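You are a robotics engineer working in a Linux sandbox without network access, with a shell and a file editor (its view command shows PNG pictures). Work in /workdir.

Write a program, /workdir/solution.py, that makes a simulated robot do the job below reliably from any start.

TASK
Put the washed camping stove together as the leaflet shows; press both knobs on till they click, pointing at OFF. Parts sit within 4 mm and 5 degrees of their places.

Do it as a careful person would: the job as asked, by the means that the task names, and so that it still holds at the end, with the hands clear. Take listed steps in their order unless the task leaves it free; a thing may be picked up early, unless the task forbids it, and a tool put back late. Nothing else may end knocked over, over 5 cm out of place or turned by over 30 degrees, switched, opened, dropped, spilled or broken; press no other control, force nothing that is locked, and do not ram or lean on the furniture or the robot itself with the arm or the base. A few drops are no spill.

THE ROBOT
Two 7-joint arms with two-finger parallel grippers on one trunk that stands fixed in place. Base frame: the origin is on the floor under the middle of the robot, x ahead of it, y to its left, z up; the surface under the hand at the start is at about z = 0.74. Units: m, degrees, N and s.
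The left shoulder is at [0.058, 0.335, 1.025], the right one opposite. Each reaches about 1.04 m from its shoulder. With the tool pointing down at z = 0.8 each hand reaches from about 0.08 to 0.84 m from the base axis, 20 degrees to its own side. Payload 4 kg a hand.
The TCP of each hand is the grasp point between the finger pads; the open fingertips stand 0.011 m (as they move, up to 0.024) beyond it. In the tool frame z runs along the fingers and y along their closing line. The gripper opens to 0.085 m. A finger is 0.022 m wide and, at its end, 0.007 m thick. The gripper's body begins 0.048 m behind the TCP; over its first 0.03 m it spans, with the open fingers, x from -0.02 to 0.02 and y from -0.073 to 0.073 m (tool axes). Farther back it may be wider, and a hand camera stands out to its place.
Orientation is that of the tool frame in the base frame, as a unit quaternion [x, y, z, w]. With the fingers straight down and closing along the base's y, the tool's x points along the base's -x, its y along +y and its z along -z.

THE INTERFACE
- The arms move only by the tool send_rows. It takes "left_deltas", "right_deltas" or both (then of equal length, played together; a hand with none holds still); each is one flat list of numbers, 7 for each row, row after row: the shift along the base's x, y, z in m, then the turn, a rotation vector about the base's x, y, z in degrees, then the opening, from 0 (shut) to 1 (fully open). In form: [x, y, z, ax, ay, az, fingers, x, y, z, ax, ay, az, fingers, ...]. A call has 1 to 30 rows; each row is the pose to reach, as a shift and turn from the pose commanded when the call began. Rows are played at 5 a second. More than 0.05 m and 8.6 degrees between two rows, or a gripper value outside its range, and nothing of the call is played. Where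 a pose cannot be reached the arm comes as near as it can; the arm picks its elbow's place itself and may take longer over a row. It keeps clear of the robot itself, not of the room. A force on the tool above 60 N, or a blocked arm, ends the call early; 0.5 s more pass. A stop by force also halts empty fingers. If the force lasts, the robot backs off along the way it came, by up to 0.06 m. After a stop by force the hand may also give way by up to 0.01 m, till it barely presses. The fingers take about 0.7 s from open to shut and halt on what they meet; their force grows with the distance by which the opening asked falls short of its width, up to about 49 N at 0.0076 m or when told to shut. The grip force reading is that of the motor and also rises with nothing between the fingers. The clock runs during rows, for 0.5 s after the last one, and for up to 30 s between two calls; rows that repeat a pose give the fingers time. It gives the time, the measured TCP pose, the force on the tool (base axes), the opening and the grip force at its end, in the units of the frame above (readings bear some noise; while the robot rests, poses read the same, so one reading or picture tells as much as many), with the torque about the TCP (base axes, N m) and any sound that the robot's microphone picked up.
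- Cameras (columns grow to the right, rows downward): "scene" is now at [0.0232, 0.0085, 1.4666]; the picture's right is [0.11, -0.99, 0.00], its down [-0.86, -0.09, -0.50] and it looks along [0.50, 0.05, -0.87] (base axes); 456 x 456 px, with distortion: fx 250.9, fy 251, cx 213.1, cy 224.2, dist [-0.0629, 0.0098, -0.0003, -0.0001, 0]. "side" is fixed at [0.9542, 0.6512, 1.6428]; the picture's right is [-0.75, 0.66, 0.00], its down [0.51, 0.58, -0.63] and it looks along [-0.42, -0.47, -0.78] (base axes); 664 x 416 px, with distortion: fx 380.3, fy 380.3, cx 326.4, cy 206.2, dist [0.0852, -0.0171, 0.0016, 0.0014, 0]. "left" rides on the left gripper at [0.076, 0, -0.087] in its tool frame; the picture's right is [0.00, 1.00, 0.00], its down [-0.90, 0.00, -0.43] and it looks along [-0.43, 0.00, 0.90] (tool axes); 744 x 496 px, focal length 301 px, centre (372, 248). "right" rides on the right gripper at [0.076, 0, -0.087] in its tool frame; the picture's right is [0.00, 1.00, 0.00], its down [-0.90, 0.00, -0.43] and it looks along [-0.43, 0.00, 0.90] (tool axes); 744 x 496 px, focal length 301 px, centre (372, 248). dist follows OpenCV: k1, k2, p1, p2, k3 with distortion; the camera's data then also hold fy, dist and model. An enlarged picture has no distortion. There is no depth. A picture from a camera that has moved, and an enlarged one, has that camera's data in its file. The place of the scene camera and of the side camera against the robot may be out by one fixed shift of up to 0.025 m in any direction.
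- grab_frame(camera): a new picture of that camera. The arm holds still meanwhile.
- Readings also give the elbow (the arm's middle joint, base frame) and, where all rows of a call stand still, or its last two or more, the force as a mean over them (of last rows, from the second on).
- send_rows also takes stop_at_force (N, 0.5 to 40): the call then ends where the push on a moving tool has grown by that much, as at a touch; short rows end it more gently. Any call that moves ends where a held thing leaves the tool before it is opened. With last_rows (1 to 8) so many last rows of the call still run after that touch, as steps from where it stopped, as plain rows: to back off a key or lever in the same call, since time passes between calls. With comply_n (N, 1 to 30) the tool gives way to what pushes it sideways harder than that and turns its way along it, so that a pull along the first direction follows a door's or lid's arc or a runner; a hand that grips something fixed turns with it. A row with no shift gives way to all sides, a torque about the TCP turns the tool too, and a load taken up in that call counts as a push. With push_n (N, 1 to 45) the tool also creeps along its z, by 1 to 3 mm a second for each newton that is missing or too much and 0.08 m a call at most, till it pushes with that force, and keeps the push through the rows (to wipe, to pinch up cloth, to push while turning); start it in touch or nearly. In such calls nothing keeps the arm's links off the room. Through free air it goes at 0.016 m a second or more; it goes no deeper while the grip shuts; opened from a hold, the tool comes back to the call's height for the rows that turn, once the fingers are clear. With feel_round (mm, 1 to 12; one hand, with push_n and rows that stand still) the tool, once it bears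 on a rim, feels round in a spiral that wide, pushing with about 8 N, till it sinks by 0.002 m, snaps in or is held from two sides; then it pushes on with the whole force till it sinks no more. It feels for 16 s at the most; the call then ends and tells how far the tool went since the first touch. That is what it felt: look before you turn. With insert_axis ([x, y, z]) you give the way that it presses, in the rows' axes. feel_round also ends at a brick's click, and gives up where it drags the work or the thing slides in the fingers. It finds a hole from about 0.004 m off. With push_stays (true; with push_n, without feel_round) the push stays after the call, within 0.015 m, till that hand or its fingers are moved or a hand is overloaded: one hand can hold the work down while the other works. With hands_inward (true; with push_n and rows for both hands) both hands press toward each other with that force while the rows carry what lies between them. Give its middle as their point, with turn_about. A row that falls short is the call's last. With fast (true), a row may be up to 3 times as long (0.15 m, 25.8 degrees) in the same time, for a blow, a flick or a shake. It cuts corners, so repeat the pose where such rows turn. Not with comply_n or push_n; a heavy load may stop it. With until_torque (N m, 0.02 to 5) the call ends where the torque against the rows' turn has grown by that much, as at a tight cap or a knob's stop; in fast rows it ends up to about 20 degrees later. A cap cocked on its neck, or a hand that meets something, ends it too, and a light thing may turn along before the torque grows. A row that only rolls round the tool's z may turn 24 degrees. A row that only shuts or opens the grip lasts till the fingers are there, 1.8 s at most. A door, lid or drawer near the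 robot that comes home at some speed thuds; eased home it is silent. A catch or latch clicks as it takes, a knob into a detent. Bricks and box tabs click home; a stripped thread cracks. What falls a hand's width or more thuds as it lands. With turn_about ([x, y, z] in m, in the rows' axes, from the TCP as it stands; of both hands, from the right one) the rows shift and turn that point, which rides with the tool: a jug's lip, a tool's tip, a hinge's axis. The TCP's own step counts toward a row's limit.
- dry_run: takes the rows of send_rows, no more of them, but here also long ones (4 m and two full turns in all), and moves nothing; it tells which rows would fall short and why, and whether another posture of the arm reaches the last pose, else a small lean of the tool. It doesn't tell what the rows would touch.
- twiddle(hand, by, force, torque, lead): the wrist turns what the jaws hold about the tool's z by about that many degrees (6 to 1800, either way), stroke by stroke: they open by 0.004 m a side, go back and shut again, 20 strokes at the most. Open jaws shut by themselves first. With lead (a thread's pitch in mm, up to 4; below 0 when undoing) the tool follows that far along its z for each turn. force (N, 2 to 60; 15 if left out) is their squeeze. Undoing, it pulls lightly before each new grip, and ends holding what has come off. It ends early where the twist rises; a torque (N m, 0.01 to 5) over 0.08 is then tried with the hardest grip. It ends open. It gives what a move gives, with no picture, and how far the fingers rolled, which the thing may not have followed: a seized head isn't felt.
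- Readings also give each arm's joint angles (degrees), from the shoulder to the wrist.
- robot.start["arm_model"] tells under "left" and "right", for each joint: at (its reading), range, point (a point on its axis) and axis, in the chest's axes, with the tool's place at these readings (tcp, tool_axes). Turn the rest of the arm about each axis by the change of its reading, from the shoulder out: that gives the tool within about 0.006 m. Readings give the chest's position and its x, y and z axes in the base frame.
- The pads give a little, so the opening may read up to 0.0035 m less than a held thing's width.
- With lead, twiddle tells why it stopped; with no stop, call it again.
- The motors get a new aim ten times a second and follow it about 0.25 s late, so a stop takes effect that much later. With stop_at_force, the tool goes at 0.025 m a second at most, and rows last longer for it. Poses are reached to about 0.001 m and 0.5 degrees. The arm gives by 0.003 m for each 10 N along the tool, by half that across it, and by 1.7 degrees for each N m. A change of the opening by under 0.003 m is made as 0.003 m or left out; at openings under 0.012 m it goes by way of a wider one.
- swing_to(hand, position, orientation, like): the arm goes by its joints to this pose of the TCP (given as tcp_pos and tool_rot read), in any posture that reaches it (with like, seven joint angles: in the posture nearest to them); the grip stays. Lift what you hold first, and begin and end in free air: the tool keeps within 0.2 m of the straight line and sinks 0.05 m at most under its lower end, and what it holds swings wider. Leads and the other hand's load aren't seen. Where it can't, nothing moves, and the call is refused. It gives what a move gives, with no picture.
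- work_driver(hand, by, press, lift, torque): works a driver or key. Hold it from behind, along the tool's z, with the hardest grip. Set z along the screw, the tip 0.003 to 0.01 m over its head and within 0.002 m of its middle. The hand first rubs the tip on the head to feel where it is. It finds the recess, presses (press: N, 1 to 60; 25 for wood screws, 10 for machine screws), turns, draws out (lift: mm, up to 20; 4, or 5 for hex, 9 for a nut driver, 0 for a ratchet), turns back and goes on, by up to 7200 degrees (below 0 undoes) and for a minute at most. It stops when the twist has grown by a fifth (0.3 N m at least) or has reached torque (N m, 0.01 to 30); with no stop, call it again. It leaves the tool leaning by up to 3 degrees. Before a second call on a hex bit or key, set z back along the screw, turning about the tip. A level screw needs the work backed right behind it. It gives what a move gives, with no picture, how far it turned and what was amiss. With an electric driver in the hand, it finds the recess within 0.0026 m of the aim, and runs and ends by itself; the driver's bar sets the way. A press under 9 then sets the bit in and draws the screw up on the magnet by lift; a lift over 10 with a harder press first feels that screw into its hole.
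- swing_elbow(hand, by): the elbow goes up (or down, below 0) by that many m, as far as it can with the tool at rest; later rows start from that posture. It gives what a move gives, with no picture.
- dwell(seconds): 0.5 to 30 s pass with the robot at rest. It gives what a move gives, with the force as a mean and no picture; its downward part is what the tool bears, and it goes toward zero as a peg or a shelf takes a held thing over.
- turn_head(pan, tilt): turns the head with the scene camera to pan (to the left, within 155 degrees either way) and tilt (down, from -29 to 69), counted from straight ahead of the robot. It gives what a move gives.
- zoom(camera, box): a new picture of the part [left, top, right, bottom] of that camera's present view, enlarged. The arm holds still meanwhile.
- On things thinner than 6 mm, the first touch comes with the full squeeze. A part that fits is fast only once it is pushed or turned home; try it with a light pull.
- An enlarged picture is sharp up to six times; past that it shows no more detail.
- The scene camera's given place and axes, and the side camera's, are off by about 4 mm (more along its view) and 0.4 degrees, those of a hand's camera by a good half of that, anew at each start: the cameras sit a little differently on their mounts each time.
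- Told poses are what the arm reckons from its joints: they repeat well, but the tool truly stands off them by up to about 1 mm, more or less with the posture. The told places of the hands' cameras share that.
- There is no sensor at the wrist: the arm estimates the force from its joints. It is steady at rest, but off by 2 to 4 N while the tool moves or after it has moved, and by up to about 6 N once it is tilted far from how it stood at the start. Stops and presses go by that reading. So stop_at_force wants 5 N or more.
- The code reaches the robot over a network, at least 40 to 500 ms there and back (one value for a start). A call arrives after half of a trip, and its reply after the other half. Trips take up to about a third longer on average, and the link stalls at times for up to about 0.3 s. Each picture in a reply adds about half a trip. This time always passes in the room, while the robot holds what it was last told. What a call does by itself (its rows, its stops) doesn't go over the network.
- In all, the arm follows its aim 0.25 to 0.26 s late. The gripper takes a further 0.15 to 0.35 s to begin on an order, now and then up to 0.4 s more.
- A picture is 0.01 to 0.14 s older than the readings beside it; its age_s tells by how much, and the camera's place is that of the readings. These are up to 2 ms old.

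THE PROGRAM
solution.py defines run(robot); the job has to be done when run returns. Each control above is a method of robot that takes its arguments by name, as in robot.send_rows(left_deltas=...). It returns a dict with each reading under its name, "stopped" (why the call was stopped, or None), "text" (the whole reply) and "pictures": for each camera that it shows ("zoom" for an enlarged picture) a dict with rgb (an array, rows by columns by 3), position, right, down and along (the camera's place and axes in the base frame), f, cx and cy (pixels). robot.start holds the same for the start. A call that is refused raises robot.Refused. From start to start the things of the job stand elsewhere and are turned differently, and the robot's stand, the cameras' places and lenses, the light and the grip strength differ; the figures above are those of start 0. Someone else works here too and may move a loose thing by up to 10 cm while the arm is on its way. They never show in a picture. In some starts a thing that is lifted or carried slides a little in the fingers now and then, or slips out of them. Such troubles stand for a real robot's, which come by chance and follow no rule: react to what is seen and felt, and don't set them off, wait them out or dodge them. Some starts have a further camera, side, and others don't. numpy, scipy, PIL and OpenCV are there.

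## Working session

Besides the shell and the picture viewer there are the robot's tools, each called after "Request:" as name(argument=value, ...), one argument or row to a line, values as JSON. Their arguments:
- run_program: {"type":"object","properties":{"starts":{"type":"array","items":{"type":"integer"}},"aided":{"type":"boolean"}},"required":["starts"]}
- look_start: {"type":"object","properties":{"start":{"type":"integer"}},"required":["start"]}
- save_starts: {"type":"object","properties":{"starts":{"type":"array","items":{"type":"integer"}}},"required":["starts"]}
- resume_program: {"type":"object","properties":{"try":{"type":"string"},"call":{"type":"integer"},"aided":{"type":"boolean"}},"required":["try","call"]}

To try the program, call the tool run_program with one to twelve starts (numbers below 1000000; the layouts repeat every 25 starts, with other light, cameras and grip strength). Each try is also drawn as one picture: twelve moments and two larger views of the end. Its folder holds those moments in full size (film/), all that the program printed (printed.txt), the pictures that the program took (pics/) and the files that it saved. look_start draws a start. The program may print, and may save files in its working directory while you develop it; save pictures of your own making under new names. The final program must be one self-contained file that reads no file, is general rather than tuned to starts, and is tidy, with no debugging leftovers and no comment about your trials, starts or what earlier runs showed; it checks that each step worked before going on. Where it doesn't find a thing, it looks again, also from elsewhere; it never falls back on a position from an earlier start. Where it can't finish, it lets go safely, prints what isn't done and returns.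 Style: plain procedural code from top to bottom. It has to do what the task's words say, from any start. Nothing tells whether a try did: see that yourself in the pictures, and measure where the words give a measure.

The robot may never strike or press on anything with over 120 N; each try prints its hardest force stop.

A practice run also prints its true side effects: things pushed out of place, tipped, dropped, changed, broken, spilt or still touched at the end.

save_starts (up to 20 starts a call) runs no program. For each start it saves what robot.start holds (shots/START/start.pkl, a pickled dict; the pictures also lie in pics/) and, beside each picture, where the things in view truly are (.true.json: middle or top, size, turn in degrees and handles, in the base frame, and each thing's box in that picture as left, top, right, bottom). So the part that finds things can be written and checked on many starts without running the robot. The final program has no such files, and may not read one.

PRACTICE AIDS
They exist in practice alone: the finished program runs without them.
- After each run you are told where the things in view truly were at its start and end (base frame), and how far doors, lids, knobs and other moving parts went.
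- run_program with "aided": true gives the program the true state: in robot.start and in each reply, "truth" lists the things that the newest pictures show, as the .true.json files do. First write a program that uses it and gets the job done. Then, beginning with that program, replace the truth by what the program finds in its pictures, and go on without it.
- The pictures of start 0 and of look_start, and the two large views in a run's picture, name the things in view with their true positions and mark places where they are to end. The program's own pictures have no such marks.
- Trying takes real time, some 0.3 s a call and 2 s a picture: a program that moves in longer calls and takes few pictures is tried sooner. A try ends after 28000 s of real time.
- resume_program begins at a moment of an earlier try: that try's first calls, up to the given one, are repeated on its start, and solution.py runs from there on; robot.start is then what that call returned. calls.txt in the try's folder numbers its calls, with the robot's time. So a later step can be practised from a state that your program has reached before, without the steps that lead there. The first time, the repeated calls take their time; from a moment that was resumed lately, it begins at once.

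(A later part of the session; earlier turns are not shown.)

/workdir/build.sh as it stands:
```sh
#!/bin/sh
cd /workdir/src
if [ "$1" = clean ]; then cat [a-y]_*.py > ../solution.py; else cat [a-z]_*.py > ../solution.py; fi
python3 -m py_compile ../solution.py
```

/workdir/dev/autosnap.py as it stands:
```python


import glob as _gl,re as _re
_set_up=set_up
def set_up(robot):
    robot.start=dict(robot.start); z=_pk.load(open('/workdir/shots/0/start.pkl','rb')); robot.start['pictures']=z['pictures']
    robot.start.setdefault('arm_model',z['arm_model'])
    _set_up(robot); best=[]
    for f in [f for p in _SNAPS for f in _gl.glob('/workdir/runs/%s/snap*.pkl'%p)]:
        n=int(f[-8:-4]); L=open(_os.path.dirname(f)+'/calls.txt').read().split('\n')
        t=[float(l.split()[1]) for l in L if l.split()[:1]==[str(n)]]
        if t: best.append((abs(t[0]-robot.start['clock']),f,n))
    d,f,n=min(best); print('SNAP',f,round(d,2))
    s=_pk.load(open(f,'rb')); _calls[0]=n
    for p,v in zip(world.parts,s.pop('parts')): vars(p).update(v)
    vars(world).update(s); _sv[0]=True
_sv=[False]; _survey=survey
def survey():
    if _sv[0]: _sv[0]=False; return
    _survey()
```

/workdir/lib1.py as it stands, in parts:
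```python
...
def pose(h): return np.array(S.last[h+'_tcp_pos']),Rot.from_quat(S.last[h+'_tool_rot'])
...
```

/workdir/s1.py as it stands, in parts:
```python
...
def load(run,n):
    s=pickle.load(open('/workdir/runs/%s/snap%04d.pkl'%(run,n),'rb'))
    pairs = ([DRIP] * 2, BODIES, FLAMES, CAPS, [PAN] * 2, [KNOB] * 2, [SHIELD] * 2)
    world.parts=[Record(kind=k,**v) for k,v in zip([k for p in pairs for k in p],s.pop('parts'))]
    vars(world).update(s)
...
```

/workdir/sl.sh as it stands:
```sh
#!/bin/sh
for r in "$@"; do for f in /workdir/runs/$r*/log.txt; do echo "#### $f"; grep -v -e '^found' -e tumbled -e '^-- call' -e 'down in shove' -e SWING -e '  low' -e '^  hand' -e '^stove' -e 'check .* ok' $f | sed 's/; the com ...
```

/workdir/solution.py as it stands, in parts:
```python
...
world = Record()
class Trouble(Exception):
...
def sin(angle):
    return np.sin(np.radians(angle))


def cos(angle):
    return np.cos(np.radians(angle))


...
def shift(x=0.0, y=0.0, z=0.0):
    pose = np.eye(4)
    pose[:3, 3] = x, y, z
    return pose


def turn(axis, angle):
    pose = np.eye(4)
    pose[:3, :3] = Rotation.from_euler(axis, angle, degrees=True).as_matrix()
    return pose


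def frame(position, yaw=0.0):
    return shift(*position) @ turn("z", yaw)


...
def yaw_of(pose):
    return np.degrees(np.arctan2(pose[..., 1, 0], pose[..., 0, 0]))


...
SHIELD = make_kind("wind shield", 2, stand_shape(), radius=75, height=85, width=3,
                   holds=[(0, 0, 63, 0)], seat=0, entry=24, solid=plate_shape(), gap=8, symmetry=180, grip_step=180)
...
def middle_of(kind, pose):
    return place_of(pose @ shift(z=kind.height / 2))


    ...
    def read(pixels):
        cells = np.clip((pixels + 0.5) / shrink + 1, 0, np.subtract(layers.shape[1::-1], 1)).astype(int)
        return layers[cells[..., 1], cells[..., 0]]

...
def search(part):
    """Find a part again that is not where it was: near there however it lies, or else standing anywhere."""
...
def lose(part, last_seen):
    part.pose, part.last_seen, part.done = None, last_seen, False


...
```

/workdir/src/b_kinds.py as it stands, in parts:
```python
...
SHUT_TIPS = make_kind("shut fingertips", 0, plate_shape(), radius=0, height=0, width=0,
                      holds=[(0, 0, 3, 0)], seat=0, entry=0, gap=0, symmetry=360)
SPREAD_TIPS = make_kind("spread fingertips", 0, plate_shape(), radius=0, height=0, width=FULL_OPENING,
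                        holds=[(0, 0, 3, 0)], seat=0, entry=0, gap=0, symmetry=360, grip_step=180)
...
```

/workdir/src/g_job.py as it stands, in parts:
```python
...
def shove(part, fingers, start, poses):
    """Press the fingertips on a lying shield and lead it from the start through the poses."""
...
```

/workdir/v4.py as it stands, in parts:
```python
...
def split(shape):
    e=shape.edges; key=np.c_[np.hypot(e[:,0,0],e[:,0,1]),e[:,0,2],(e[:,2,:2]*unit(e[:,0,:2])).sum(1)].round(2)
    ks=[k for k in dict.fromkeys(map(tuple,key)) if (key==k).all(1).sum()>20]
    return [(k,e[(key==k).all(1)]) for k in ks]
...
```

Request:
resume_program(
  try="034_start200",
  call=318,
  aided=true,
)

```text
start 200: the program ran to its end; ended at 886 s after 163 calls; force stops 0; side effects: none; picture: runs/047_start200/film.png
truly, at the start (base frame, m): drip ring middle [0.552, 0.363, 0.747], turned -95.0 degrees; large burner body middle [0.404, 0.31, 0.75], turned 148.0 degrees; large flame ring middle [0.458, 0.156, 0.748], turned -81.0 degrees; large burner cap middle [0.461, 0.53, 0.747], turned -128.0 degrees; pan support middle [0.717, 0.344, 0.768], turned -176.0 degrees; wind shield middle [0.75, 0.474, 0.786], turned -82.0 degrees; drip ring middle [0.498, -0.318, 0.747], turned -3.0 degrees; small burner body middle [0.479, -0.119, 0.75], turned -24.0 degrees; small flame ring middle [0.412, -0.05, 0.748], turned -4.0 degrees; small burner cap middle [0.539, -0.437, 0.747], turned 28.0 degrees; pan support middle [0.695, -0.25, 0.768], turned -70.0 degrees; wind shield middle [0.792, -0.402, 0.786], turned -112.0 degrees; stove knob middle [0.444, 0.078, 0.75], turned -54.0 degrees; stove knob middle [0.492, 0.005, 0.75], turned -142.0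 degrees; camping stove middle [0.658, 0.05, 0.781], turned -90.0 degrees
truly, at the end (base frame, m): drip ring middle [0.675, 0.144, 0.805], turned -102.0 degrees; large burner body middle [0.675, 0.145, 0.813], turned 128.0 degrees; large flame ring middle [0.675, 0.144, 0.825], turned -81.0 degrees; large burner cap middle [0.676, 0.144, 0.835], turned -179.0 degrees; pan support middle [0.675, 0.144, 0.826], turned -180.0 degrees; wind shield middle [0.668, 0.252, 0.782], turned 90.0 degrees; drip ring middle [0.674, -0.044, 0.805], turned 27.0 degrees; small burner body middle [0.675, -0.045, 0.813], turned -25.0 degrees; small flame ring middle [0.675, -0.045, 0.825], turned -34.0 degrees; small burner cap middle [0.676, -0.044, 0.835], turned 58.0 degrees; pan support middle [0.676, -0.045, 0.826], turned 0.0 degrees; wind shield middle [0.792, -0.402, 0.786], turned -112.0 degrees; stove knob middle [0.57, 0.082, 0.811], turned -91.0 degrees; stove knob middle [0.57, 0.018, 0.811], turned -90.0 degrees
Not done: wind shield (left), wind shield (right)
JOINTS [-89.2  -0.5 -21.3  50.7 -99.8   4.8 -83.9] [ 26.8  87.2  31.5 133.8  19.6  98.1 105.6]
END t=886 cpu=98
```

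Request:
resume_program(
  try="034_start201",
  call=303,
  aided=true,
)

```text
start 201: the program ran to its end; ended at 860 s after 227 calls; force stops 0; side effects: none; picture: runs/048_start201/film.png
truly, at the start (base frame, m): drip ring middle [0.632, 0.402, 0.747], turned -89.0 degrees; large burner body middle [0.563, 0.283, 0.75], turned -87.0 degrees; large flame ring middle [0.577, 0.206, 0.748], turned -94.0 degrees; large burner cap middle [0.613, 0.625, 0.747], turned -128.0 degrees; pan support middle [0.891, 0.411, 0.768], turned -10.0 degrees; wind shield middle [0.648, 0.493, 0.786], turned -90.0 degrees; drip ring middle [0.602, -0.218, 0.747], turned -77.0 degrees; small burner body middle [0.571, -0.082, 0.75], turned -50.0 degrees; small flame ring middle [0.524, 0.038, 0.748], turned 106.0 degrees; small burner cap middle [0.574, -0.387, 0.747], turned -180.0 degrees; pan support middle [0.795, -0.2, 0.768], turned -70.0 degrees; wind shield middle [0.749, -0.334, 0.786], turned -83.0 degrees; stove knob middle [0.607, 0.129, 0.75], turned 173.0 degrees; stove knob middle [0.59, 0.069, 0.75], turned -8.0 degrees; shield stand middle [0.648, 0.493, 0.755], turned -90.0 degrees; camping stove middle [0.758, 0.1, 0.781], turned -90.0 degrees
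truly, at the end (base frame, m): drip ring middle [0.775, 0.194, 0.805], turned -139.0 degrees; large burner body middle [0.774, 0.194, 0.813], turned -96.0 degrees; large flame ring middle [0.775, 0.194, 0.825], turned -93.0 degrees; large burner cap middle [0.776, 0.194, 0.835], turned -169.0 degrees; pan support middle [0.775, 0.194, 0.826], turned -90.0 degrees; wind shield middle [0.765, 0.286, 0.84], turned -90.0 degrees; drip ring middle [0.774, 0.005, 0.805], turned -118.0 degrees; small burner body middle [0.774, 0.004, 0.813], turned -20.0 degrees; small flame ring middle [0.775, 0.005, 0.825], turned 126.0 degrees; small burner cap middle [0.775, 0.005, 0.835], turned -138.0 degrees; pan support middle [0.776, 0.005, 0.826], turned 0.0 degrees; wind shield middle [0.512, 0.218, 0.741], turned 13.0 degrees; stove knob middle [0.67, 0.132, 0.811], turned -90.0 degrees; stove knob middle [0.67, 0.068, 0.811], turned -89.0 degrees; camping stove middle [0.758, 0.1, 0.781], turned -90.0 degrees; shield stand middle [0.648, 0.493, 0.755], turned -90.0 degrees
Not done: wind shield (right)
JOINTS [ -26.5   -1.8  -24.6   34.6 -171.8    5.6  -77.6] [ 89.3 101.8  74.8 135.9  54.9 108.7 115.5]
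END t=857 cpu=94
```

Request:
resume_program(
  try="034_start203",
  call=308,
  aided=true,
)

```text
start 203: the program ran to its end; ended at 839 s after 151 calls; force stops 0; side effects: none; picture: runs/049_start203/film.png
truly, at the start (base frame, m): drip ring middle [0.556, 0.225, 0.747], turned -91.0 degrees; large burner body middle [0.515, 0.09, 0.75], turned -90.0 degrees; large flame ring middle [0.517, 0.011, 0.748], turned -106.0 degrees; large burner cap middle [0.488, 0.357, 0.747], turned -146.0 degrees; pan support middle [0.76, 0.197, 0.768], turned -167.0 degrees; wind shield middle [0.746, 0.358, 0.786], turned -66.0 degrees; drip ring middle [0.621, -0.437, 0.747], turned -28.0 degrees; small burner body middle [0.464, -0.356, 0.75], turned 111.0 degrees; small flame ring middle [0.536, -0.267, 0.748], turned -73.0 degrees; small burner cap middle [0.58, -0.577, 0.747], turned -149.0 degrees; pan support middle [0.837, -0.403, 0.768], turned 75.0 degrees; wind shield middle [0.776, -0.565, 0.786], turned -82.0 degrees; stove knob middle [0.493, -0.072, 0.75], turned 123.0 degrees; stove knob middle [0.554, -0.081, 0.75], turned -174.0 degrees; shield stand middle [0.776, -0.565, 0.755], turned -82.0 degrees; camping stove middle [0.707, -0.1, 0.781], turned -90.0 degrees
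truly, at the end (base frame, m): drip ring middle [0.725, -0.005, 0.805], turned -62.0 degrees; large burner body middle [0.724, -0.005, 0.813], turned -105.0 degrees; large flame ring middle [0.725, -0.005, 0.825], turned -126.0 degrees; large burner cap middle [0.725, -0.005, 0.835], turned -176.0 degrees; pan support middle [0.725, -0.005, 0.826], turned 180.0 degrees; wind shield middle [0.519, 0.345, 0.741], turned 43.0 degrees; drip ring middle [0.725, -0.194, 0.805], turned 1.0 degrees; small burner body middle [0.725, -0.195, 0.813], turned 121.0 degrees; small flame ring middle [0.725, -0.195, 0.825], turned -73.0 degrees; small burner cap middle [0.726, -0.195, 0.835], turned -109.0 degrees; pan support middle [0.726, -0.195, 0.826], turned 90.0 degrees; wind shield middle [0.776, -0.565, 0.786], turned -82.0 degrees; stove knob middle [0.62, -0.068, 0.811], turned -90.0 degrees; stove knob middle [0.62, -0.132, 0.811], turned -89.0 degrees
Not done: wind shield (left), wind shield (right)
JOINTS [-23.7  -2.6  -8.6  48.8 -48.1   6.7 -80.4] [ 54.2  61.1  66.7 135.7   9.7  78.1  58.7]
END t=839 cpu=69
```

Request:
resume_program(
  try="034_start205",
  call=376,
  aided=true,
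)

```text
start 205: the program ran to its end; ended at 789 s after 94 calls; force stops 0; side effects: none; picture: runs/050_start205/film.png
truly, at the start (base frame, m): drip ring middle [0.419, 0.391, 0.747], turned 61.0 degrees; large burner body middle [0.472, 0.227, 0.75], turned -105.0 degrees; large flame ring middle [0.434, 0.061, 0.748], turned -85.0 degrees; large burner cap middle [0.57, 0.517, 0.747], turned -42.0 degrees; pan support middle [0.659, 0.252, 0.768], turned -111.0 degrees; wind shield middle [0.641, 0.395, 0.786], turned -90.0 degrees; drip ring middle [0.452, -0.347, 0.747], turned -64.0 degrees; small burner body middle [0.506, -0.596, 0.75], turned 152.0 degrees; small flame ring middle [0.4, -0.148, 0.748], turned -94.0 degrees; small burner cap middle [0.717, -0.564, 0.747], turned -9.0 degrees; pan support middle [0.645, -0.35, 0.768], turned -70.0 degrees; wind shield middle [0.582, -0.476, 0.786], turned -88.0 degrees; stove knob middle [0.396, -0.019, 0.75], turned 29.0 degrees; stove knob middle [0.432, -0.08, 0.75], turned -34.0 degrees; camping stove middle [0.607, -0.05, 0.781], turned -90.0 degrees; shield stand middle [0.582, -0.476, 0.755], turned -88.0 degrees
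truly, at the end (base frame, m): drip ring middle [0.624, 0.046, 0.805], turned 1.0 degrees; large burner body middle [0.624, 0.045, 0.813], turned -108.0 degrees; large flame ring middle [0.625, 0.045, 0.825], turned -96.0 degrees; large burner cap middle [0.625, 0.045, 0.835], turned -92.0 degrees; pan support middle [0.625, 0.046, 0.826], turned 180.0 degrees; wind shield middle [0.577, 0.164, 0.778], turned -90.0 degrees; drip ring middle [0.624, -0.145, 0.805], turned -44.0 degrees; small burner body middle [0.624, -0.145, 0.813], turned -158.0 degrees; small flame ring middle [0.625, -0.144, 0.825], turned -106.0 degrees; small burner cap middle [0.626, -0.144, 0.835], turned 31.0 degrees; pan support middle [0.625, -0.144, 0.826], turned 0.0 degrees; wind shield middle [0.582, -0.476, 0.786], turned -88.0 degrees; stove knob middle [0.52, -0.018, 0.811], turned -90.0 degrees; stove knob middle [0.52, -0.082, 0.811], turned -90.0 degrees; shield stand middle [0.582, -0.476, 0.755], turned -88.0 degrees
Not done: wind shield (left), wind shield (right)
JOINTS [-22.8   4.3  -9.2  62.3 -26.4  13.4  -8.7] [ 59.6  49.1  69.6 133.5   5.8  78.4  37.7]
END t=789 cpu=48
```

```bash
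cd /workdir; cp solution_v36.py solution.py; ./sl.sh 047 048 049 050
```

```text
#### /workdir/runs/047_start200/log.txt
SNAP /workdir/runs/034_start200/snap0318.pkl 0.0
== wind shield (left) t=517 ('left', 'lean 15', 'cost 2.0') 
   [heard: thud ('thud') at 535.5 in travel]
DROP wind shield (left) [-28. 318.  80.]
The wind shield (left): the held thing left the tool
  confirm #005 q0.86 stray [  0. 346. -56.] err [-0.8  0.6  0.5] yaw 45.0 tilt 90.0/90
== overhang from [677. 354. 742.] top -86 (14.5, ([414., 350., 742.]), -164)
   STOPPED stopped in row 3 (left hand): the held thing left the tool 577.4 [('left', ([677., 354., 789.]))]
  shoved spread fingertips [[0.0, 0.0]] -75
  confirm #010 q0.85 stray [ 21. 346. -56.] err [-0.2  0.8  0.5] yaw 44.7 tilt 90.0/90
== overhang from [677. 358. 742.] top -115 (13.0, ([414., 350., 742.]), -135)
  shoved shut fingertips [[0.0, 0.0], [-147.0, 0.0], [-147.0, 32.0]] 0
  confirm #015 q0.90 stray [-124.  377.  -56.] err [ 0.6 -0.3  0.5] yaw 45.0 tilt 90.0/90
== overhang from [532. 389. 742.] top -115 (13.2, ([414., 410., 742.]), -135)
   STOPPED stopped in row 3 (left hand): the held thing left the tool 649.6 [('left', ([532., 389., 790.]))]
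  shoved spread fingertips [[0.0, 0.0]] -75
  confirm #020 q0.85 stray [-115.  374.  -56.] err [0.3 1.4 0.5] yaw 43.8 tilt 90.0/90
== overhang from [529. 394. 742.] top -134 (12.2, ([414., 410., 742.]), -116)
   STOPPED stopped in row 3 (left hand): the held thing left the tool 684.6 [('left', ([529., 395., 790.]))]
  shoved spread fingertips [[0.0, 0.0]] -75
  confirm #025 q0.84 stray [-109.  367.  -56.] err [-1.9  2.4  0.5] yaw 45.8 tilt 90.0/90
== overhang from [526. 400. 742.] top -156 (11.0, ([414., 410., 742.]), -94)
   STOPPED stopped in row 3 (left hand): the held thing left the tool 719.6 [('left', ([526., 401., 790.]))]
  shoved spread fingertips [[0.0, 0.0]] -75
  confirm #030 q0.89 stray [-107.  359.  -56.] err [-0.5  1.6  0.5] yaw 45.5 tilt 90.0/90
== overhang from [524. 404. 742.] top -171 (10.2, ([414., 410., 742.]), -79)
   STOPPED stopped in row 3 (left hand): the held thing left the tool 753.8 [('left', ([524., 403., 785.]))]
  shoved spread fingertips [[0.0, 0.0]] -75
  confirm #035 q0.83 stray [-110.  356.  -56.] err [-0.8  1.5  0.5] yaw 44.8 tilt 90.0/90
== overhang from [521. 408. 742.] top 179 (9.7, ([414., 410., 742.]), -69)
   STOPPED stopped in row 3 (left hand): the held thing left the tool 788.0 [('left', ([521., 407., 791.]))]
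  shoved spread fingertips [[0.0, 0.0]] -75
  confirm #040 q0.85 stray [-113.  346.  -56.] err [0.7 0.1 0.5] yaw 45.1 tilt 90.0/90
== overhang from [522. 412. 742.] top 158 (2.8, ([414., 590., 742.]), 0)
  shoved shut fingertips [[0.0, 0.0], [-108.0, 0.0], [-108.0, 178.0]] 0
  confirm #045 q0.85 stray [-223.  523.  -56.] err [-1.4 -0.2  0.5] yaw 5.0 tilt 90.0/90
== wind shield (left) t=845 ('left', 'lean 0', 'cost 0.2') TILT 90 goal 0
   [heard: thud ('thud') at 880.4 in play]
   STOPPED stopped in row 20 (left hand): the held thing left the tool 880.4 [('left', ([625., 261., 961.]))]
The wind shield (left): stopped in row 20 (left hand): the held thing left the tool
Giving up on the wind shield (left).
Not done: wind shield (left), wind shield (right)
JOINTS [-89.2  -0.5 -21.3  50.7 -99.8   4.8 -83.9] [ 26.8  87.2  31.5 133.8  19.6  98.1 105.6]
END t=886 cpu=98
#### /workdir/runs/048_start201/log.txt
SNAP /workdir/runs/034_start201/snap0303.pkl 0.0
== wind shield (left) t=449 ('left', 'lean 15', 'cost 2.1') 
   [heard: thud ('thud') at 463.4 in travel]
DROP wind shield (left) [-90. 251.  80.]
The wind shield (left): the held thing left the tool
  confirm #005 q0.89 stray [-99. 285. -56.] err [0.6 0.3 0.5] yaw 45.8 tilt 90.0/90
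== overhang from [675. 342. 742.] top -90 (8.3, ([515., 400., 742.]), -20)
  shoved shut fingertips [[0.0, 17.0], [-103.0, 17.0], [-103.0, 17.0]] 0
  confirm #010 q0.49 stray [-259.  221.   30.] err [-66.6 -37.9  45.7] yaw -48.0 tilt 165.2/90
  confirm #012 q0.29 stray [-262.  212.   28.] err [-69.6 -46.5  43.6] yaw -44.2 tilt 164.2/90
== wind shield (left) t=543 ('left', 'lean 15', 'cost 2.1') 
The wind shield (left): the fingers missed it
  confirm #034 q0.88 stray [-203.  303.  -56.] err [ 0.4 -0.1  0.5] yaw 45.6 tilt 90.0/90
== overhang from [571. 360. 742.] top -89 (8.1, ([515., 400., 742.]), -21)
  shoved spread fingertips [[0.0, 0.0]] -23
  confirm #039 q0.89 stray [-185.  304.  -56.] err [0.8 0.3 0.5] yaw 44.6 tilt 90.0/90
== overhang from [577. 362. 742.] top -106 (2.9, ([515., 400., 742.]), 0)
  shoved shut fingertips [[0.0, 0.0], [-61.0, 0.0], [-61.0, 37.0]] 0
  confirm #044 q0.87 stray [-245.  343.  -56.] err [1.  2.3 0.5] yaw 42.6 tilt 90.0/90
== wind shield (left) t=636 ('left', 'lean 15', 'cost 3.2') TILT 90 goal 0
  seat #045 q0.94 [ 0.5 -0.5 -0. ]
  down in put_on_seat False [ 1.3 -0.2 -3. ] F [-0.6, -0.3, 4.5]
== wind shield (right) t=677 ('right', 'lean 20', 'cost 3.7') 
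   [heard: thud ('thud') at 697.0 in travel]
DROP wind shield (right) [ -90. -211.  109.]
The wind shield (right): the held thing left the tool
  confirm #052 q0.87 stray [ -48. -237.  -56.] err [0.1 0.2 0.5] yaw 44.0 tilt 90.0/90
== overhang from [ 729. -180.  742.] top -87 (15.4, ([515., 220., 742.]), -23)
  shoved shut fingertips [[0.0, -40.0], [-158.0, -40.0], [-158.0, -41.0]] 0
  confirm #057 q0.87 stray [-204. -277.  -56.] err [ 0.2 -0.5  0.5] yaw 44.8 tilt 90.0/90
== overhang from [ 572. -220.  742.] top -88 (15.7, ([515., 220., 742.]), -22)
  shoved spread fingertips [[0.0, 0.0]] -24
  confirm #062 q0.89 stray [-188. -277.  -56.] err [0.6 0.6 0.5] yaw 44.7 tilt 90.0/90
== overhang from [ 575. -218.  742.] top -106 (8.6, ([515., 220., 742.]), 0)
  shoved shut fingertips [[0.0, 0.0], [-59.0, 0.0], [-59.0, 438.0]] 0
  confirm #067 q0.91 stray [-249.  159.  -56.] err [0.8 0.  0.5] yaw 60.6 tilt 90.0/90
== wind shield (right) t=833 ('right', 'lean 15', 'cost 4.1') TILT 90 goal 0
The wind shield (right): a move was refused: deltas must be a list of 7 to 210 entries
The wind shield (right): a move was refused: deltas must be a list of 7 to 210 entries
The wind shield (right): a move was refused: deltas must be a list of 7 to 210 entries
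The wind shield (right): a move was refused: deltas must be a list of 7 to 210 entries
The wind shield (right): a move was refused: deltas must be a list of 7 to 210 entries
The wind shield (right): a move was refused: deltas must be a list of 7 to 210 entries
The wind shield (right): a move was refused: deltas must be a list of 7 to 210 entries
The wind shield (right): a move was refused: deltas must be a list of 7 to 210 entries
The wind shield (right): a move was refused: deltas must be a list of 7 to 210 entries
The wind shield (right): a move was refused: deltas must be a list of 7 to 210 entries
The wind shield (right): a move was refused: deltas must be a list of 7 to 210 entries
The wind shield (right): a move was refused: deltas must be a list of 7 to 210 entries
The wind shield (right): a move was refused: deltas must be a list of 7 to 210 entries
Giving up on the wind shield (right).
The right hand could not be parked: a move was refused: deltas must be a list of 7 to 210 entries
Not done: wind shield (right)
JOINTS [ -26.5   -1.8  -24.6   34.6 -171.8    5.6  -77.6] [ 89.3 101.8  74.8 135.9  54.9 108.7 115.5]
END t=857 cpu=94
#### /workdir/runs/049_start203/log.txt
SNAP /workdir/runs/034_start203/snap0308.pkl 0.0
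== wind shield (left) t=549 ('left', 'lean 15', 'cost 2.2') 
   [heard: thud ('thud') at 571.0 in travel]
DROP wind shield (left) [-64. 249.  80.]
The wind shield (left): the held thing left the tool
  confirm #005 q0.81 stray [-52. 290. -56.] err [ 0.7 -0.   0.5] yaw 46.6 tilt 90.0/90
== overhang from [677. 147. 742.] top -82 (13.9, ([ 463., -341.,  742.]), -28)
  shoved shut fingertips [[0.0, 20.0], [-157.0, 20.0], [-157.0, 192.0]] 0
  confirm #010 q0.54 stray [-266.  398.   26.] err [-68.6 -43.4  41.6] yaw -47.1 tilt 167.7/90
  confirm #012 q0.25 stray [-263.  391.   28.] err [-67.2 -49.3  43.6] yaw -47.0 tilt 165.3/90
== wind shield (left) t=671 ('left', 'lean 15', 'cost 2.2') 
The wind shield (left): the fingers missed it
  confirm #034 q0.69 stray [ 14. 500.  27.] err [223.5  47.2  42.4] yaw 67.0 tilt 165.6/90
== wind shield (left) t=707 None TILT 166 goal None
The wind shield (left): no hand can take it where it lies
  confirm #039 q0.69 stray [ 17. 503.  26.] err [226.7  51.   41.3] yaw 66.1 tilt 167.0/90
== wind shield (left) t=721 None TILT 167 goal None
The wind shield (left): no hand can take it where it lies
  confirm #044 q0.62 stray [ 14. 505.  27.] err [222.9  50.3  42.9] yaw 65.5 tilt 163.7/90
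== wind shield (left) t=736 None TILT 164 goal None
The wind shield (left): no hand can take it where it lies
  confirm #049 q0.22 stray [ 22. 654.  13.] err [228.7 234.2  34.5] yaw 42.9 tilt 146.6/90
  confirm #051 q0.88 stray [-213.  485.  -56.] err [-0.8  0.6  0.5] yaw 50.4 tilt 90.0/90
== overhang from [516. 343. 742.] top -83 (15.9, ([ 463., -341.,  742.]), -27)
   STOPPED stopped in row 3 (left hand): the held thing left the tool 783.5 [('left', ([516., 343., 787.]))]
  shoved spread fingertips [[0.0, 0.0]] -30
  confirm #056 q0.47 stray [-262.  407.   28.] err [-67.7 -34.7  44.5] yaw -47.2 tilt 164.4/90
  confirm #058 q0.31 stray [-262.  397.   28.] err [-68.6 -45.1  44.2] yaw -42.6 tilt 164.2/90
Giving up on the wind shield (left).
Not done: wind shield (left), wind shield (right)
JOINTS [-23.7  -2.6  -8.6  48.8 -48.1   6.7 -80.4] [ 54.2  61.1  66.7 135.7   9.7  78.1  58.7]
END t=839 cpu=69
#### /workdir/runs/050_start205/log.txt
SNAP /workdir/runs/034_start205/snap0376.pkl 0.0
== wind shield (left) t=640 ('left', 'lean 0', 'cost 0.1') 
   [heard: thud ('thud') at 660.4 in travel]
DROP wind shield (left) [-50. 211.  80.]
The wind shield (left): the held thing left the tool
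  confirm #005 q0.93 stray [-48. 235. -58.] err [-1.1  0.6 -0.1] yaw 0.1 tilt 27.6/29
== wind shield (left) t=676 None TILT 28 goal None
The wind shield (left): no hand can take it where it lies
  confirm #010 q0.93 stray [-48. 235. -58.] err [-0.6  0.9 -0.3] yaw 0.1 tilt 27.7/29
== wind shield (left) t=690 None TILT 28 goal None
The wind shield (left): no hand can take it where it lies
  confirm #015 q0.94 stray [-49. 235. -58.] err [-1.2  0.7  0.1] yaw 0.1 tilt 27.6/29
== wind shield (left) t=704 None TILT 28 goal None
The wind shield (left): no hand can take it where it lies
  confirm #020 q0.93 stray [-49. 235. -58.] err [-1.3  0.6  0.1] yaw 0.0 tilt 27.6/29
== wind shield (left) t=718 None TILT 28 goal None
The wind shield (left): no hand can take it where it lies
  confirm #025 q0.92 stray [-48. 235. -58.] err [-1.2  0.7 -0.1] yaw 0.0 tilt 27.6/29
== wind shield (left) t=731 None TILT 28 goal None
The wind shield (left): no hand can take it where it lies
  confirm #030 q0.94 stray [-48. 235. -58.] err [-0.8  0.5 -0. ] yaw 0.1 tilt 27.5/29
== wind shield (left) t=744 None TILT 28 goal None
The wind shield (left): no hand can take it where it lies
  confirm #035 q0.91 stray [-48. 237. -58.] err [-0.8  1.3 -0.6] yaw 0.2 tilt 29.0/29
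== wind shield (left) t=758 None TILT 29 goal None
The wind shield (left): no hand can take it where it lies
  confirm #040 q0.93 stray [-48. 235. -58.] err [-0.9  0.5 -0.1] yaw 0.0 tilt 27.5/29
== wind shield (left) t=771 None TILT 28 goal None
The wind shield (left): no hand can take it where it lies
  confirm #045 q0.93 stray [-49. 235. -58.] err [-1.4  0.4 -0. ] yaw -0.1 tilt 27.6/29
== wind shield (left) t=784 None TILT 28 goal None
The wind shield (left): no hand can take it where it lies
Giving up on the wind shield (left).
Not done: wind shield (left), wind shield (right)
JOINTS [-22.8   4.3  -9.2  62.3 -26.4  13.4  -8.7] [ 59.6  49.1  69.6 133.5   5.8  78.4  37.7]
END t=789 cpu=48
```

```bash
cd /workdir; cat > pv.py <<'E'
import sys,pickle,cv2,numpy as np
ims=[]
for a in sys.argv[1:]:
    r,n=a.split(':'); import glob
    d=pickle.load(open(glob.glob('/workdir/runs/%s*/pic%03d.pkl'%(r,int(n)))[0],'rb'))
    im=cv2.imdecode(d['shot']['png'],1)[...,::-1]; ims.append(cv2.resize(im,(496,330)))
while len(ims)%3: ims.append(0*ims[0])
cv2.imwrite('/workdir/m.png',np.vstack([np.hstack(ims[i:i+3]) for i in range(0,len(ims),3)]))
E
python3 pv.py 048:6 048:7 048:8 049:6 049:7 049:8 050:0 050:2 050:5
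```

```text
(no output)
```

View /workdir/m.png

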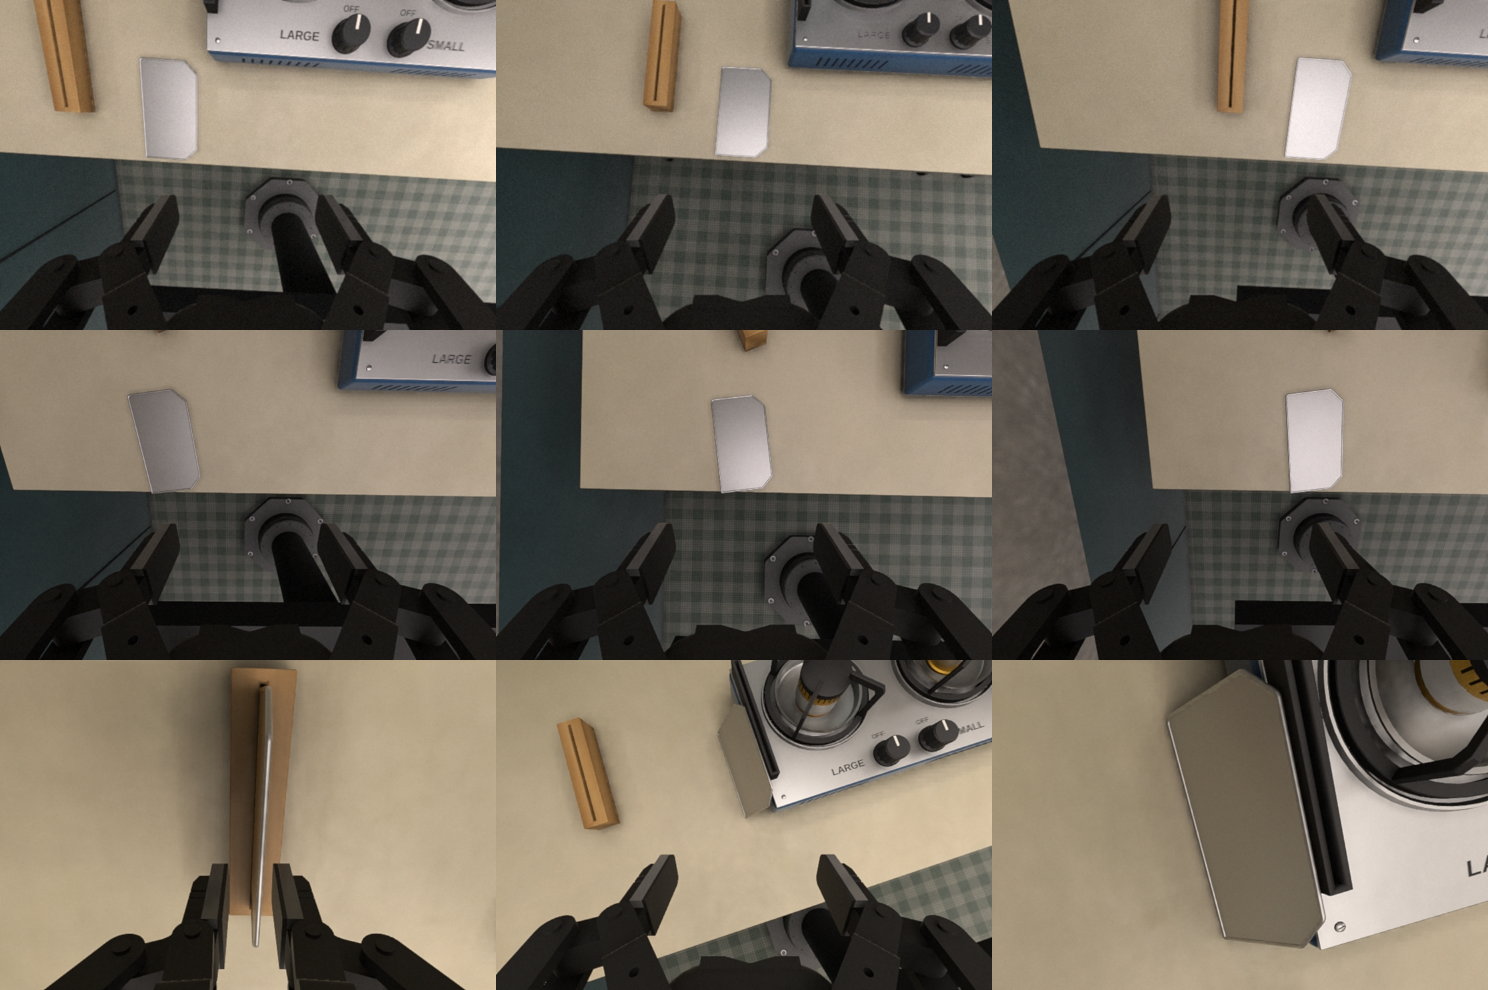

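```bash
cd /workdir; grep -e '-- call' runs/047_start200/log.txt | head -6; cat > dev/turnprobe.py <<'E'

def work_through():
    part=world.parts[-2]
    def where():
        search(part); m=middle_of(SHIELD,part.pose); top=np.degrees(np.arctan2(part.pose[1,2],part.pose[0,2])); print('AT',m,'top %.1f'%top); return m
    m=middle_of(SHIELD,part.pose)
    for dx,dy,angle in ((world.table_edge+50-m[0],0,-30),(0,-300,-30),(0,300,60),(0,-300,-90),(0,300,-45)):
        start=frame(m-(0,0,1.5),0); print('ASK',dx,dy,angle); lose(part,start)
        shove(part,SHUT_TIPS,start,[shift(dx,dy)@start@turn('z',angle)])
        m=where()
E
./build.sh; cat dev/autosnap.py dev/turnprobe.py >> solution.py; echo "_SNAPS=('047_*',)" >> solution.py; python3 - <<'E'
import re
n=[int(l.split()[2]) for l in open('/workdir/runs/047_start200/log.txt') if l.startswith('-- call')]; print(n); print(open('/workdir/runs/047_start200/calls.txt').read()[:60], open('/workdir/runs/047_start200/calls.txt').read()[-60:])
E
```

```text
-- call 318 wind shield (left)
-- call 330 wind shield (left)
-- call 339 wind shield (left)
-- call 346 wind shield (left)
-- call 356 wind shield (left)
-- call 362 wind shield (left)
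[318, 330, 339, 346, 356, 362, 372, 378, 388, 394, 404, 410, 420, 426, 436, 442, 452, 459, 469]
1 5.5 s send_rows
2 8.4 s send_rows
3 8.6 s zoom
4 9.1 s gra 9 880.4 s send_rows
480 882.1 s dwell
481 885.9 s send_rows
```

Request:
resume_program(
  try="047_start200",
  call=339,
  aided=true,
)

```text
start 200: the program ran to its end; ended at 741 s after 92 calls; force stops 0; side effects: none; picture: runs/051_start200/film.png
truly, at the start (base frame, m): drip ring middle [0.552, 0.363, 0.747], turned -95.0 degrees; large burner body middle [0.404, 0.31, 0.75], turned 148.0 degrees; large flame ring middle [0.458, 0.156, 0.748], turned -81.0 degrees; large burner cap middle [0.461, 0.53, 0.747], turned -128.0 degrees; pan support middle [0.717, 0.344, 0.768], turned -176.0 degrees; wind shield middle [0.75, 0.474, 0.786], turned -82.0 degrees; drip ring middle [0.498, -0.318, 0.747], turned -3.0 degrees; small burner body middle [0.479, -0.119, 0.75], turned -24.0 degrees; small flame ring middle [0.412, -0.05, 0.748], turned -4.0 degrees; small burner cap middle [0.539, -0.437, 0.747], turned 28.0 degrees; pan support middle [0.695, -0.25, 0.768], turned -70.0 degrees; wind shield middle [0.792, -0.402, 0.786], turned -112.0 degrees; stove knob middle [0.444, 0.078, 0.75], turned -54.0 degrees; stove knob middle [0.492, 0.005, 0.75], turned -142.0 degrees; camping stove middle [0.658, 0.05, 0.781], turned -90.0 degrees
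truly, at the end (base frame, m): drip ring middle [0.675, 0.144, 0.805], turned -102.0 degrees; large burner body middle [0.675, 0.145, 0.813], turned 128.0 degrees; large flame ring middle [0.675, 0.144, 0.825], turned -81.0 degrees; large burner cap middle [0.676, 0.144, 0.835], turned -179.0 degrees; pan support middle [0.675, 0.144, 0.826], turned -180.0 degrees; wind shield middle [0.44, 0.358, 0.741], turned -91.0 degrees; drip ring middle [0.674, -0.044, 0.805], turned 27.0 degrees; small burner body middle [0.675, -0.045, 0.813], turned -25.0 degrees; small flame ring middle [0.675, -0.045, 0.825], turned -34.0 degrees; small burner cap middle [0.676, -0.044, 0.835], turned 58.0 degrees; pan support middle [0.676, -0.045, 0.826], turned 0.0 degrees; wind shield middle [0.792, -0.402, 0.786], turned -112.0 degrees; stove knob middle [0.57, 0.082, 0.811], turned -91.0 degrees; stove knob middle [0.57, 0.018, 0.811], turned -90.0 degrees
Not done: wind shield (left), wind shield (right)
JOINTS [-21.8  -4.1 -16.9  58.5 -25.1  21.8 -38.3] [ 44.7  57.7  34.7 133.5  12.2  75.   33.8]
END t=741 cpu=23
```

```bash
cd /workdir; cp solution_v36.py solution.py; ./sl.sh 051
```

```text
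#### /workdir/runs/051_start200/log.txt
SNAP /workdir/runs/047_start200/snap0339.pkl 0.0
ASK -237.64169855982016 0 -30
  shoved shut fingertips [[-238.0, 0.0]] -30
  confirm #004 q0.89 stray [-229.  348.  -56.] err [-0.2  0.9  0.5] yaw 61.8 tilt 90.0/90
AT [437.8 356.9 741.5] top -100.2
ASK 0 -300 -30
  shoved shut fingertips [[0.0, -300.0]] -30
  confirm #009 q0.88 stray [-211.   43.  -56.] err [-0.2  2.2  0.5] yaw 45.1 tilt 90.0/90
AT [437.8  59.2 741.5] top -125.9
ASK 0 300 60
  shoved shut fingertips [[0.0, 300.0]] 60
  confirm #014 q0.88 stray [-230.  343.  -56.] err [-0.6  1.2  0.5] yaw 53.8 tilt 90.0/90
AT [438.4 351.2 741.5] top -97.2
ASK 0 -300 -90
  shoved shut fingertips [[0.0, -300.0]] -90
  confirm #019 q0.88 stray [-201.   37.  -56.] err [-0.9 -0.7  0.5] yaw 45.2 tilt 90.0/90
AT [441.1  59.3 741.5] top -137.8
ASK 0 300 -45
  shoved shut fingertips [[0.0, 300.0]] -45
  confirm #024 q0.84 stray [-193.  319.  -56.] err [-0.7  0.4  0.5] yaw -74.2 tilt 90.0/90
AT [439.3 358.4 741.5] top -165.2
Not done: wind shield (left), wind shield (right)
JOINTS [-21.8  -4.1 -16.9  58.5 -25.1  21.8 -38.3] [ 44.7  57.7  34.7 133.5  12.2  75.   33.8]
END t=741 cpu=23
```

```bash
cd /workdir; cat > dev/turnprobe.py <<'E'

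def work_through():
    part=world.parts[-2]
    def where():
        search(part); m=middle_of(SHIELD,part.pose); top=np.degrees(np.arctan2(part.pose[1,2],part.pose[0,2])); print('AT',m,'top %.1f'%top); return m
    m=middle_of(SHIELD,part.pose)
    start=frame(m-(0,0,1.5),0); lose(part,start); shove(part,SHUT_TIPS,start,[shift(-170,10)@start]); m=where()
    for r,n,angle in ((12,24,-60),(12,48,-75),(6,24,60),(15,24,75),(0,24,-60)):
        start=frame(m-(0,0,1.5),yaw_of(part.pose)+90); print('ASK',r,n,angle); lose(part,start)
        shove(part,SPREAD_TIPS,start,[shift(r*sin(45*k)*(k<n),r*cos(45*k)*(k<n))@start@turn('z',angle*k/n) for k in range(1,n+1)])
        m=where()
E
./build.sh; cat dev/autosnap.py dev/turnprobe.py >> solution.py; echo "_SNAPS=('047_*',)" >> solution.py
```

```text
(no output)
```

Request:
resume_program(
  try="047_start200",
  call=339,
  aided=true,
)

```text
start 200: the program ran to its end; ended at 756 s after 107 calls; force stops 0; side effects: none; picture: runs/052_start200/film.png
truly, at the start (base frame, m): drip ring middle [0.552, 0.363, 0.747], turned -95.0 degrees; large burner body middle [0.404, 0.31, 0.75], turned 148.0 degrees; large flame ring middle [0.458, 0.156, 0.748], turned -81.0 degrees; large burner cap middle [0.461, 0.53, 0.747], turned -128.0 degrees; pan support middle [0.717, 0.344, 0.768], turned -176.0 degrees; wind shield middle [0.75, 0.474, 0.786], turned -82.0 degrees; drip ring middle [0.498, -0.318, 0.747], turned -3.0 degrees; small burner body middle [0.479, -0.119, 0.75], turned -24.0 degrees; small flame ring middle [0.412, -0.05, 0.748], turned -4.0 degrees; small burner cap middle [0.539, -0.437, 0.747], turned 28.0 degrees; pan support middle [0.695, -0.25, 0.768], turned -70.0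 degrees; wind shield middle [0.792, -0.402, 0.786], turned -112.0 degrees; stove knob middle [0.444, 0.078, 0.75], turned -54.0 degrees; stove knob middle [0.492, 0.005, 0.75], turned -142.0 degrees; camping stove middle [0.658, 0.05, 0.781], turned -90.0 degrees
truly, at the end (base frame, m): drip ring middle [0.675, 0.144, 0.805], turned -102.0 degrees; large burner body middle [0.675, 0.145, 0.813], turned 128.0 degrees; large flame ring middle [0.675, 0.144, 0.825], turned -81.0 degrees; large burner cap middle [0.676, 0.144, 0.835], turned -179.0 degrees; pan support middle [0.675, 0.144, 0.826], turned -180.0 degrees; wind shield middle [0.506, 0.37, 0.741], turned 23.0 degrees; drip ring middle [0.674, -0.044, 0.805], turned 27.0 degrees; small burner body middle [0.675, -0.045, 0.813], turned -25.0 degrees; small flame ring middle [0.675, -0.045, 0.825], turned -34.0 degrees; small burner cap middle [0.676, -0.044, 0.835], turned 58.0 degrees; pan support middle [0.676, -0.045, 0.826], turned 0.0 degrees; wind shield middle [0.792, -0.402, 0.786], turned -112.0 degrees; stove knob middle [0.57, 0.082, 0.811], turned -91.0 degrees; stove knob middle [0.57, 0.018, 0.811], turned -90.0 degrees
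Not done: wind shield (left), wind shield (right)
JOINTS [-45.1  -5.9 -20.   58.  -48.6  21.8 -74.5] [ 47.9  58.   74.3 137.3  15.9  76.6  39.1]
END t=756 cpu=28
```

```bash
cd /workdir; cp solution_v36.py solution.py; ./sl.sh 052 | grep -v -e shoved -e confirm
```

```text
#### /workdir/runs/052_start200/log.txt
SNAP /workdir/runs/047_start200/snap0339.pkl 0.0
AT [510.2 363.1 741.5] top -86.9
ASK 12 24 -60
   STOPPED stopped in row 3 (left hand): the held thing left the tool 599.5 [('left', ([510., 364., 793.]))]
AT [507.1 365.2 741.5] top -140.3
ASK 12 48 -75
   STOPPED stopped in row 3 (left hand): the held thing left the tool 635.4 [('left', ([507., 363., 788.]))]
AT [509.2 365.7 741.5] top 146.6
ASK 6 24 60
   STOPPED stopped in row 3 (left hand): the held thing left the tool 666.1 [('left', ([508., 365., 788.]))]
AT [509.1 365.  741.5] top -179.8
ASK 15 24 75
   STOPPED stopped in row 3 (left hand): the held thing left the tool 696.1 [('left', ([506., 369., 793.]))]
AT [508.5 368.4 741.5] top -108.1
ASK 0 24 -60
   STOPPED stopped in row 3 (left hand): the held thing left the tool 736.2 [('left', ([505., 368., 788.]))]
AT [505.5 370.3 741.5] top -110.6
Not done: wind shield (left), wind shield (right)
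JOINTS [-45.1  -5.9 -20.   58.  -48.6  21.8 -74.5] [ 47.9  58.   74.3 137.3  15.9  76.6  39.1]
END t=756 cpu=28
```

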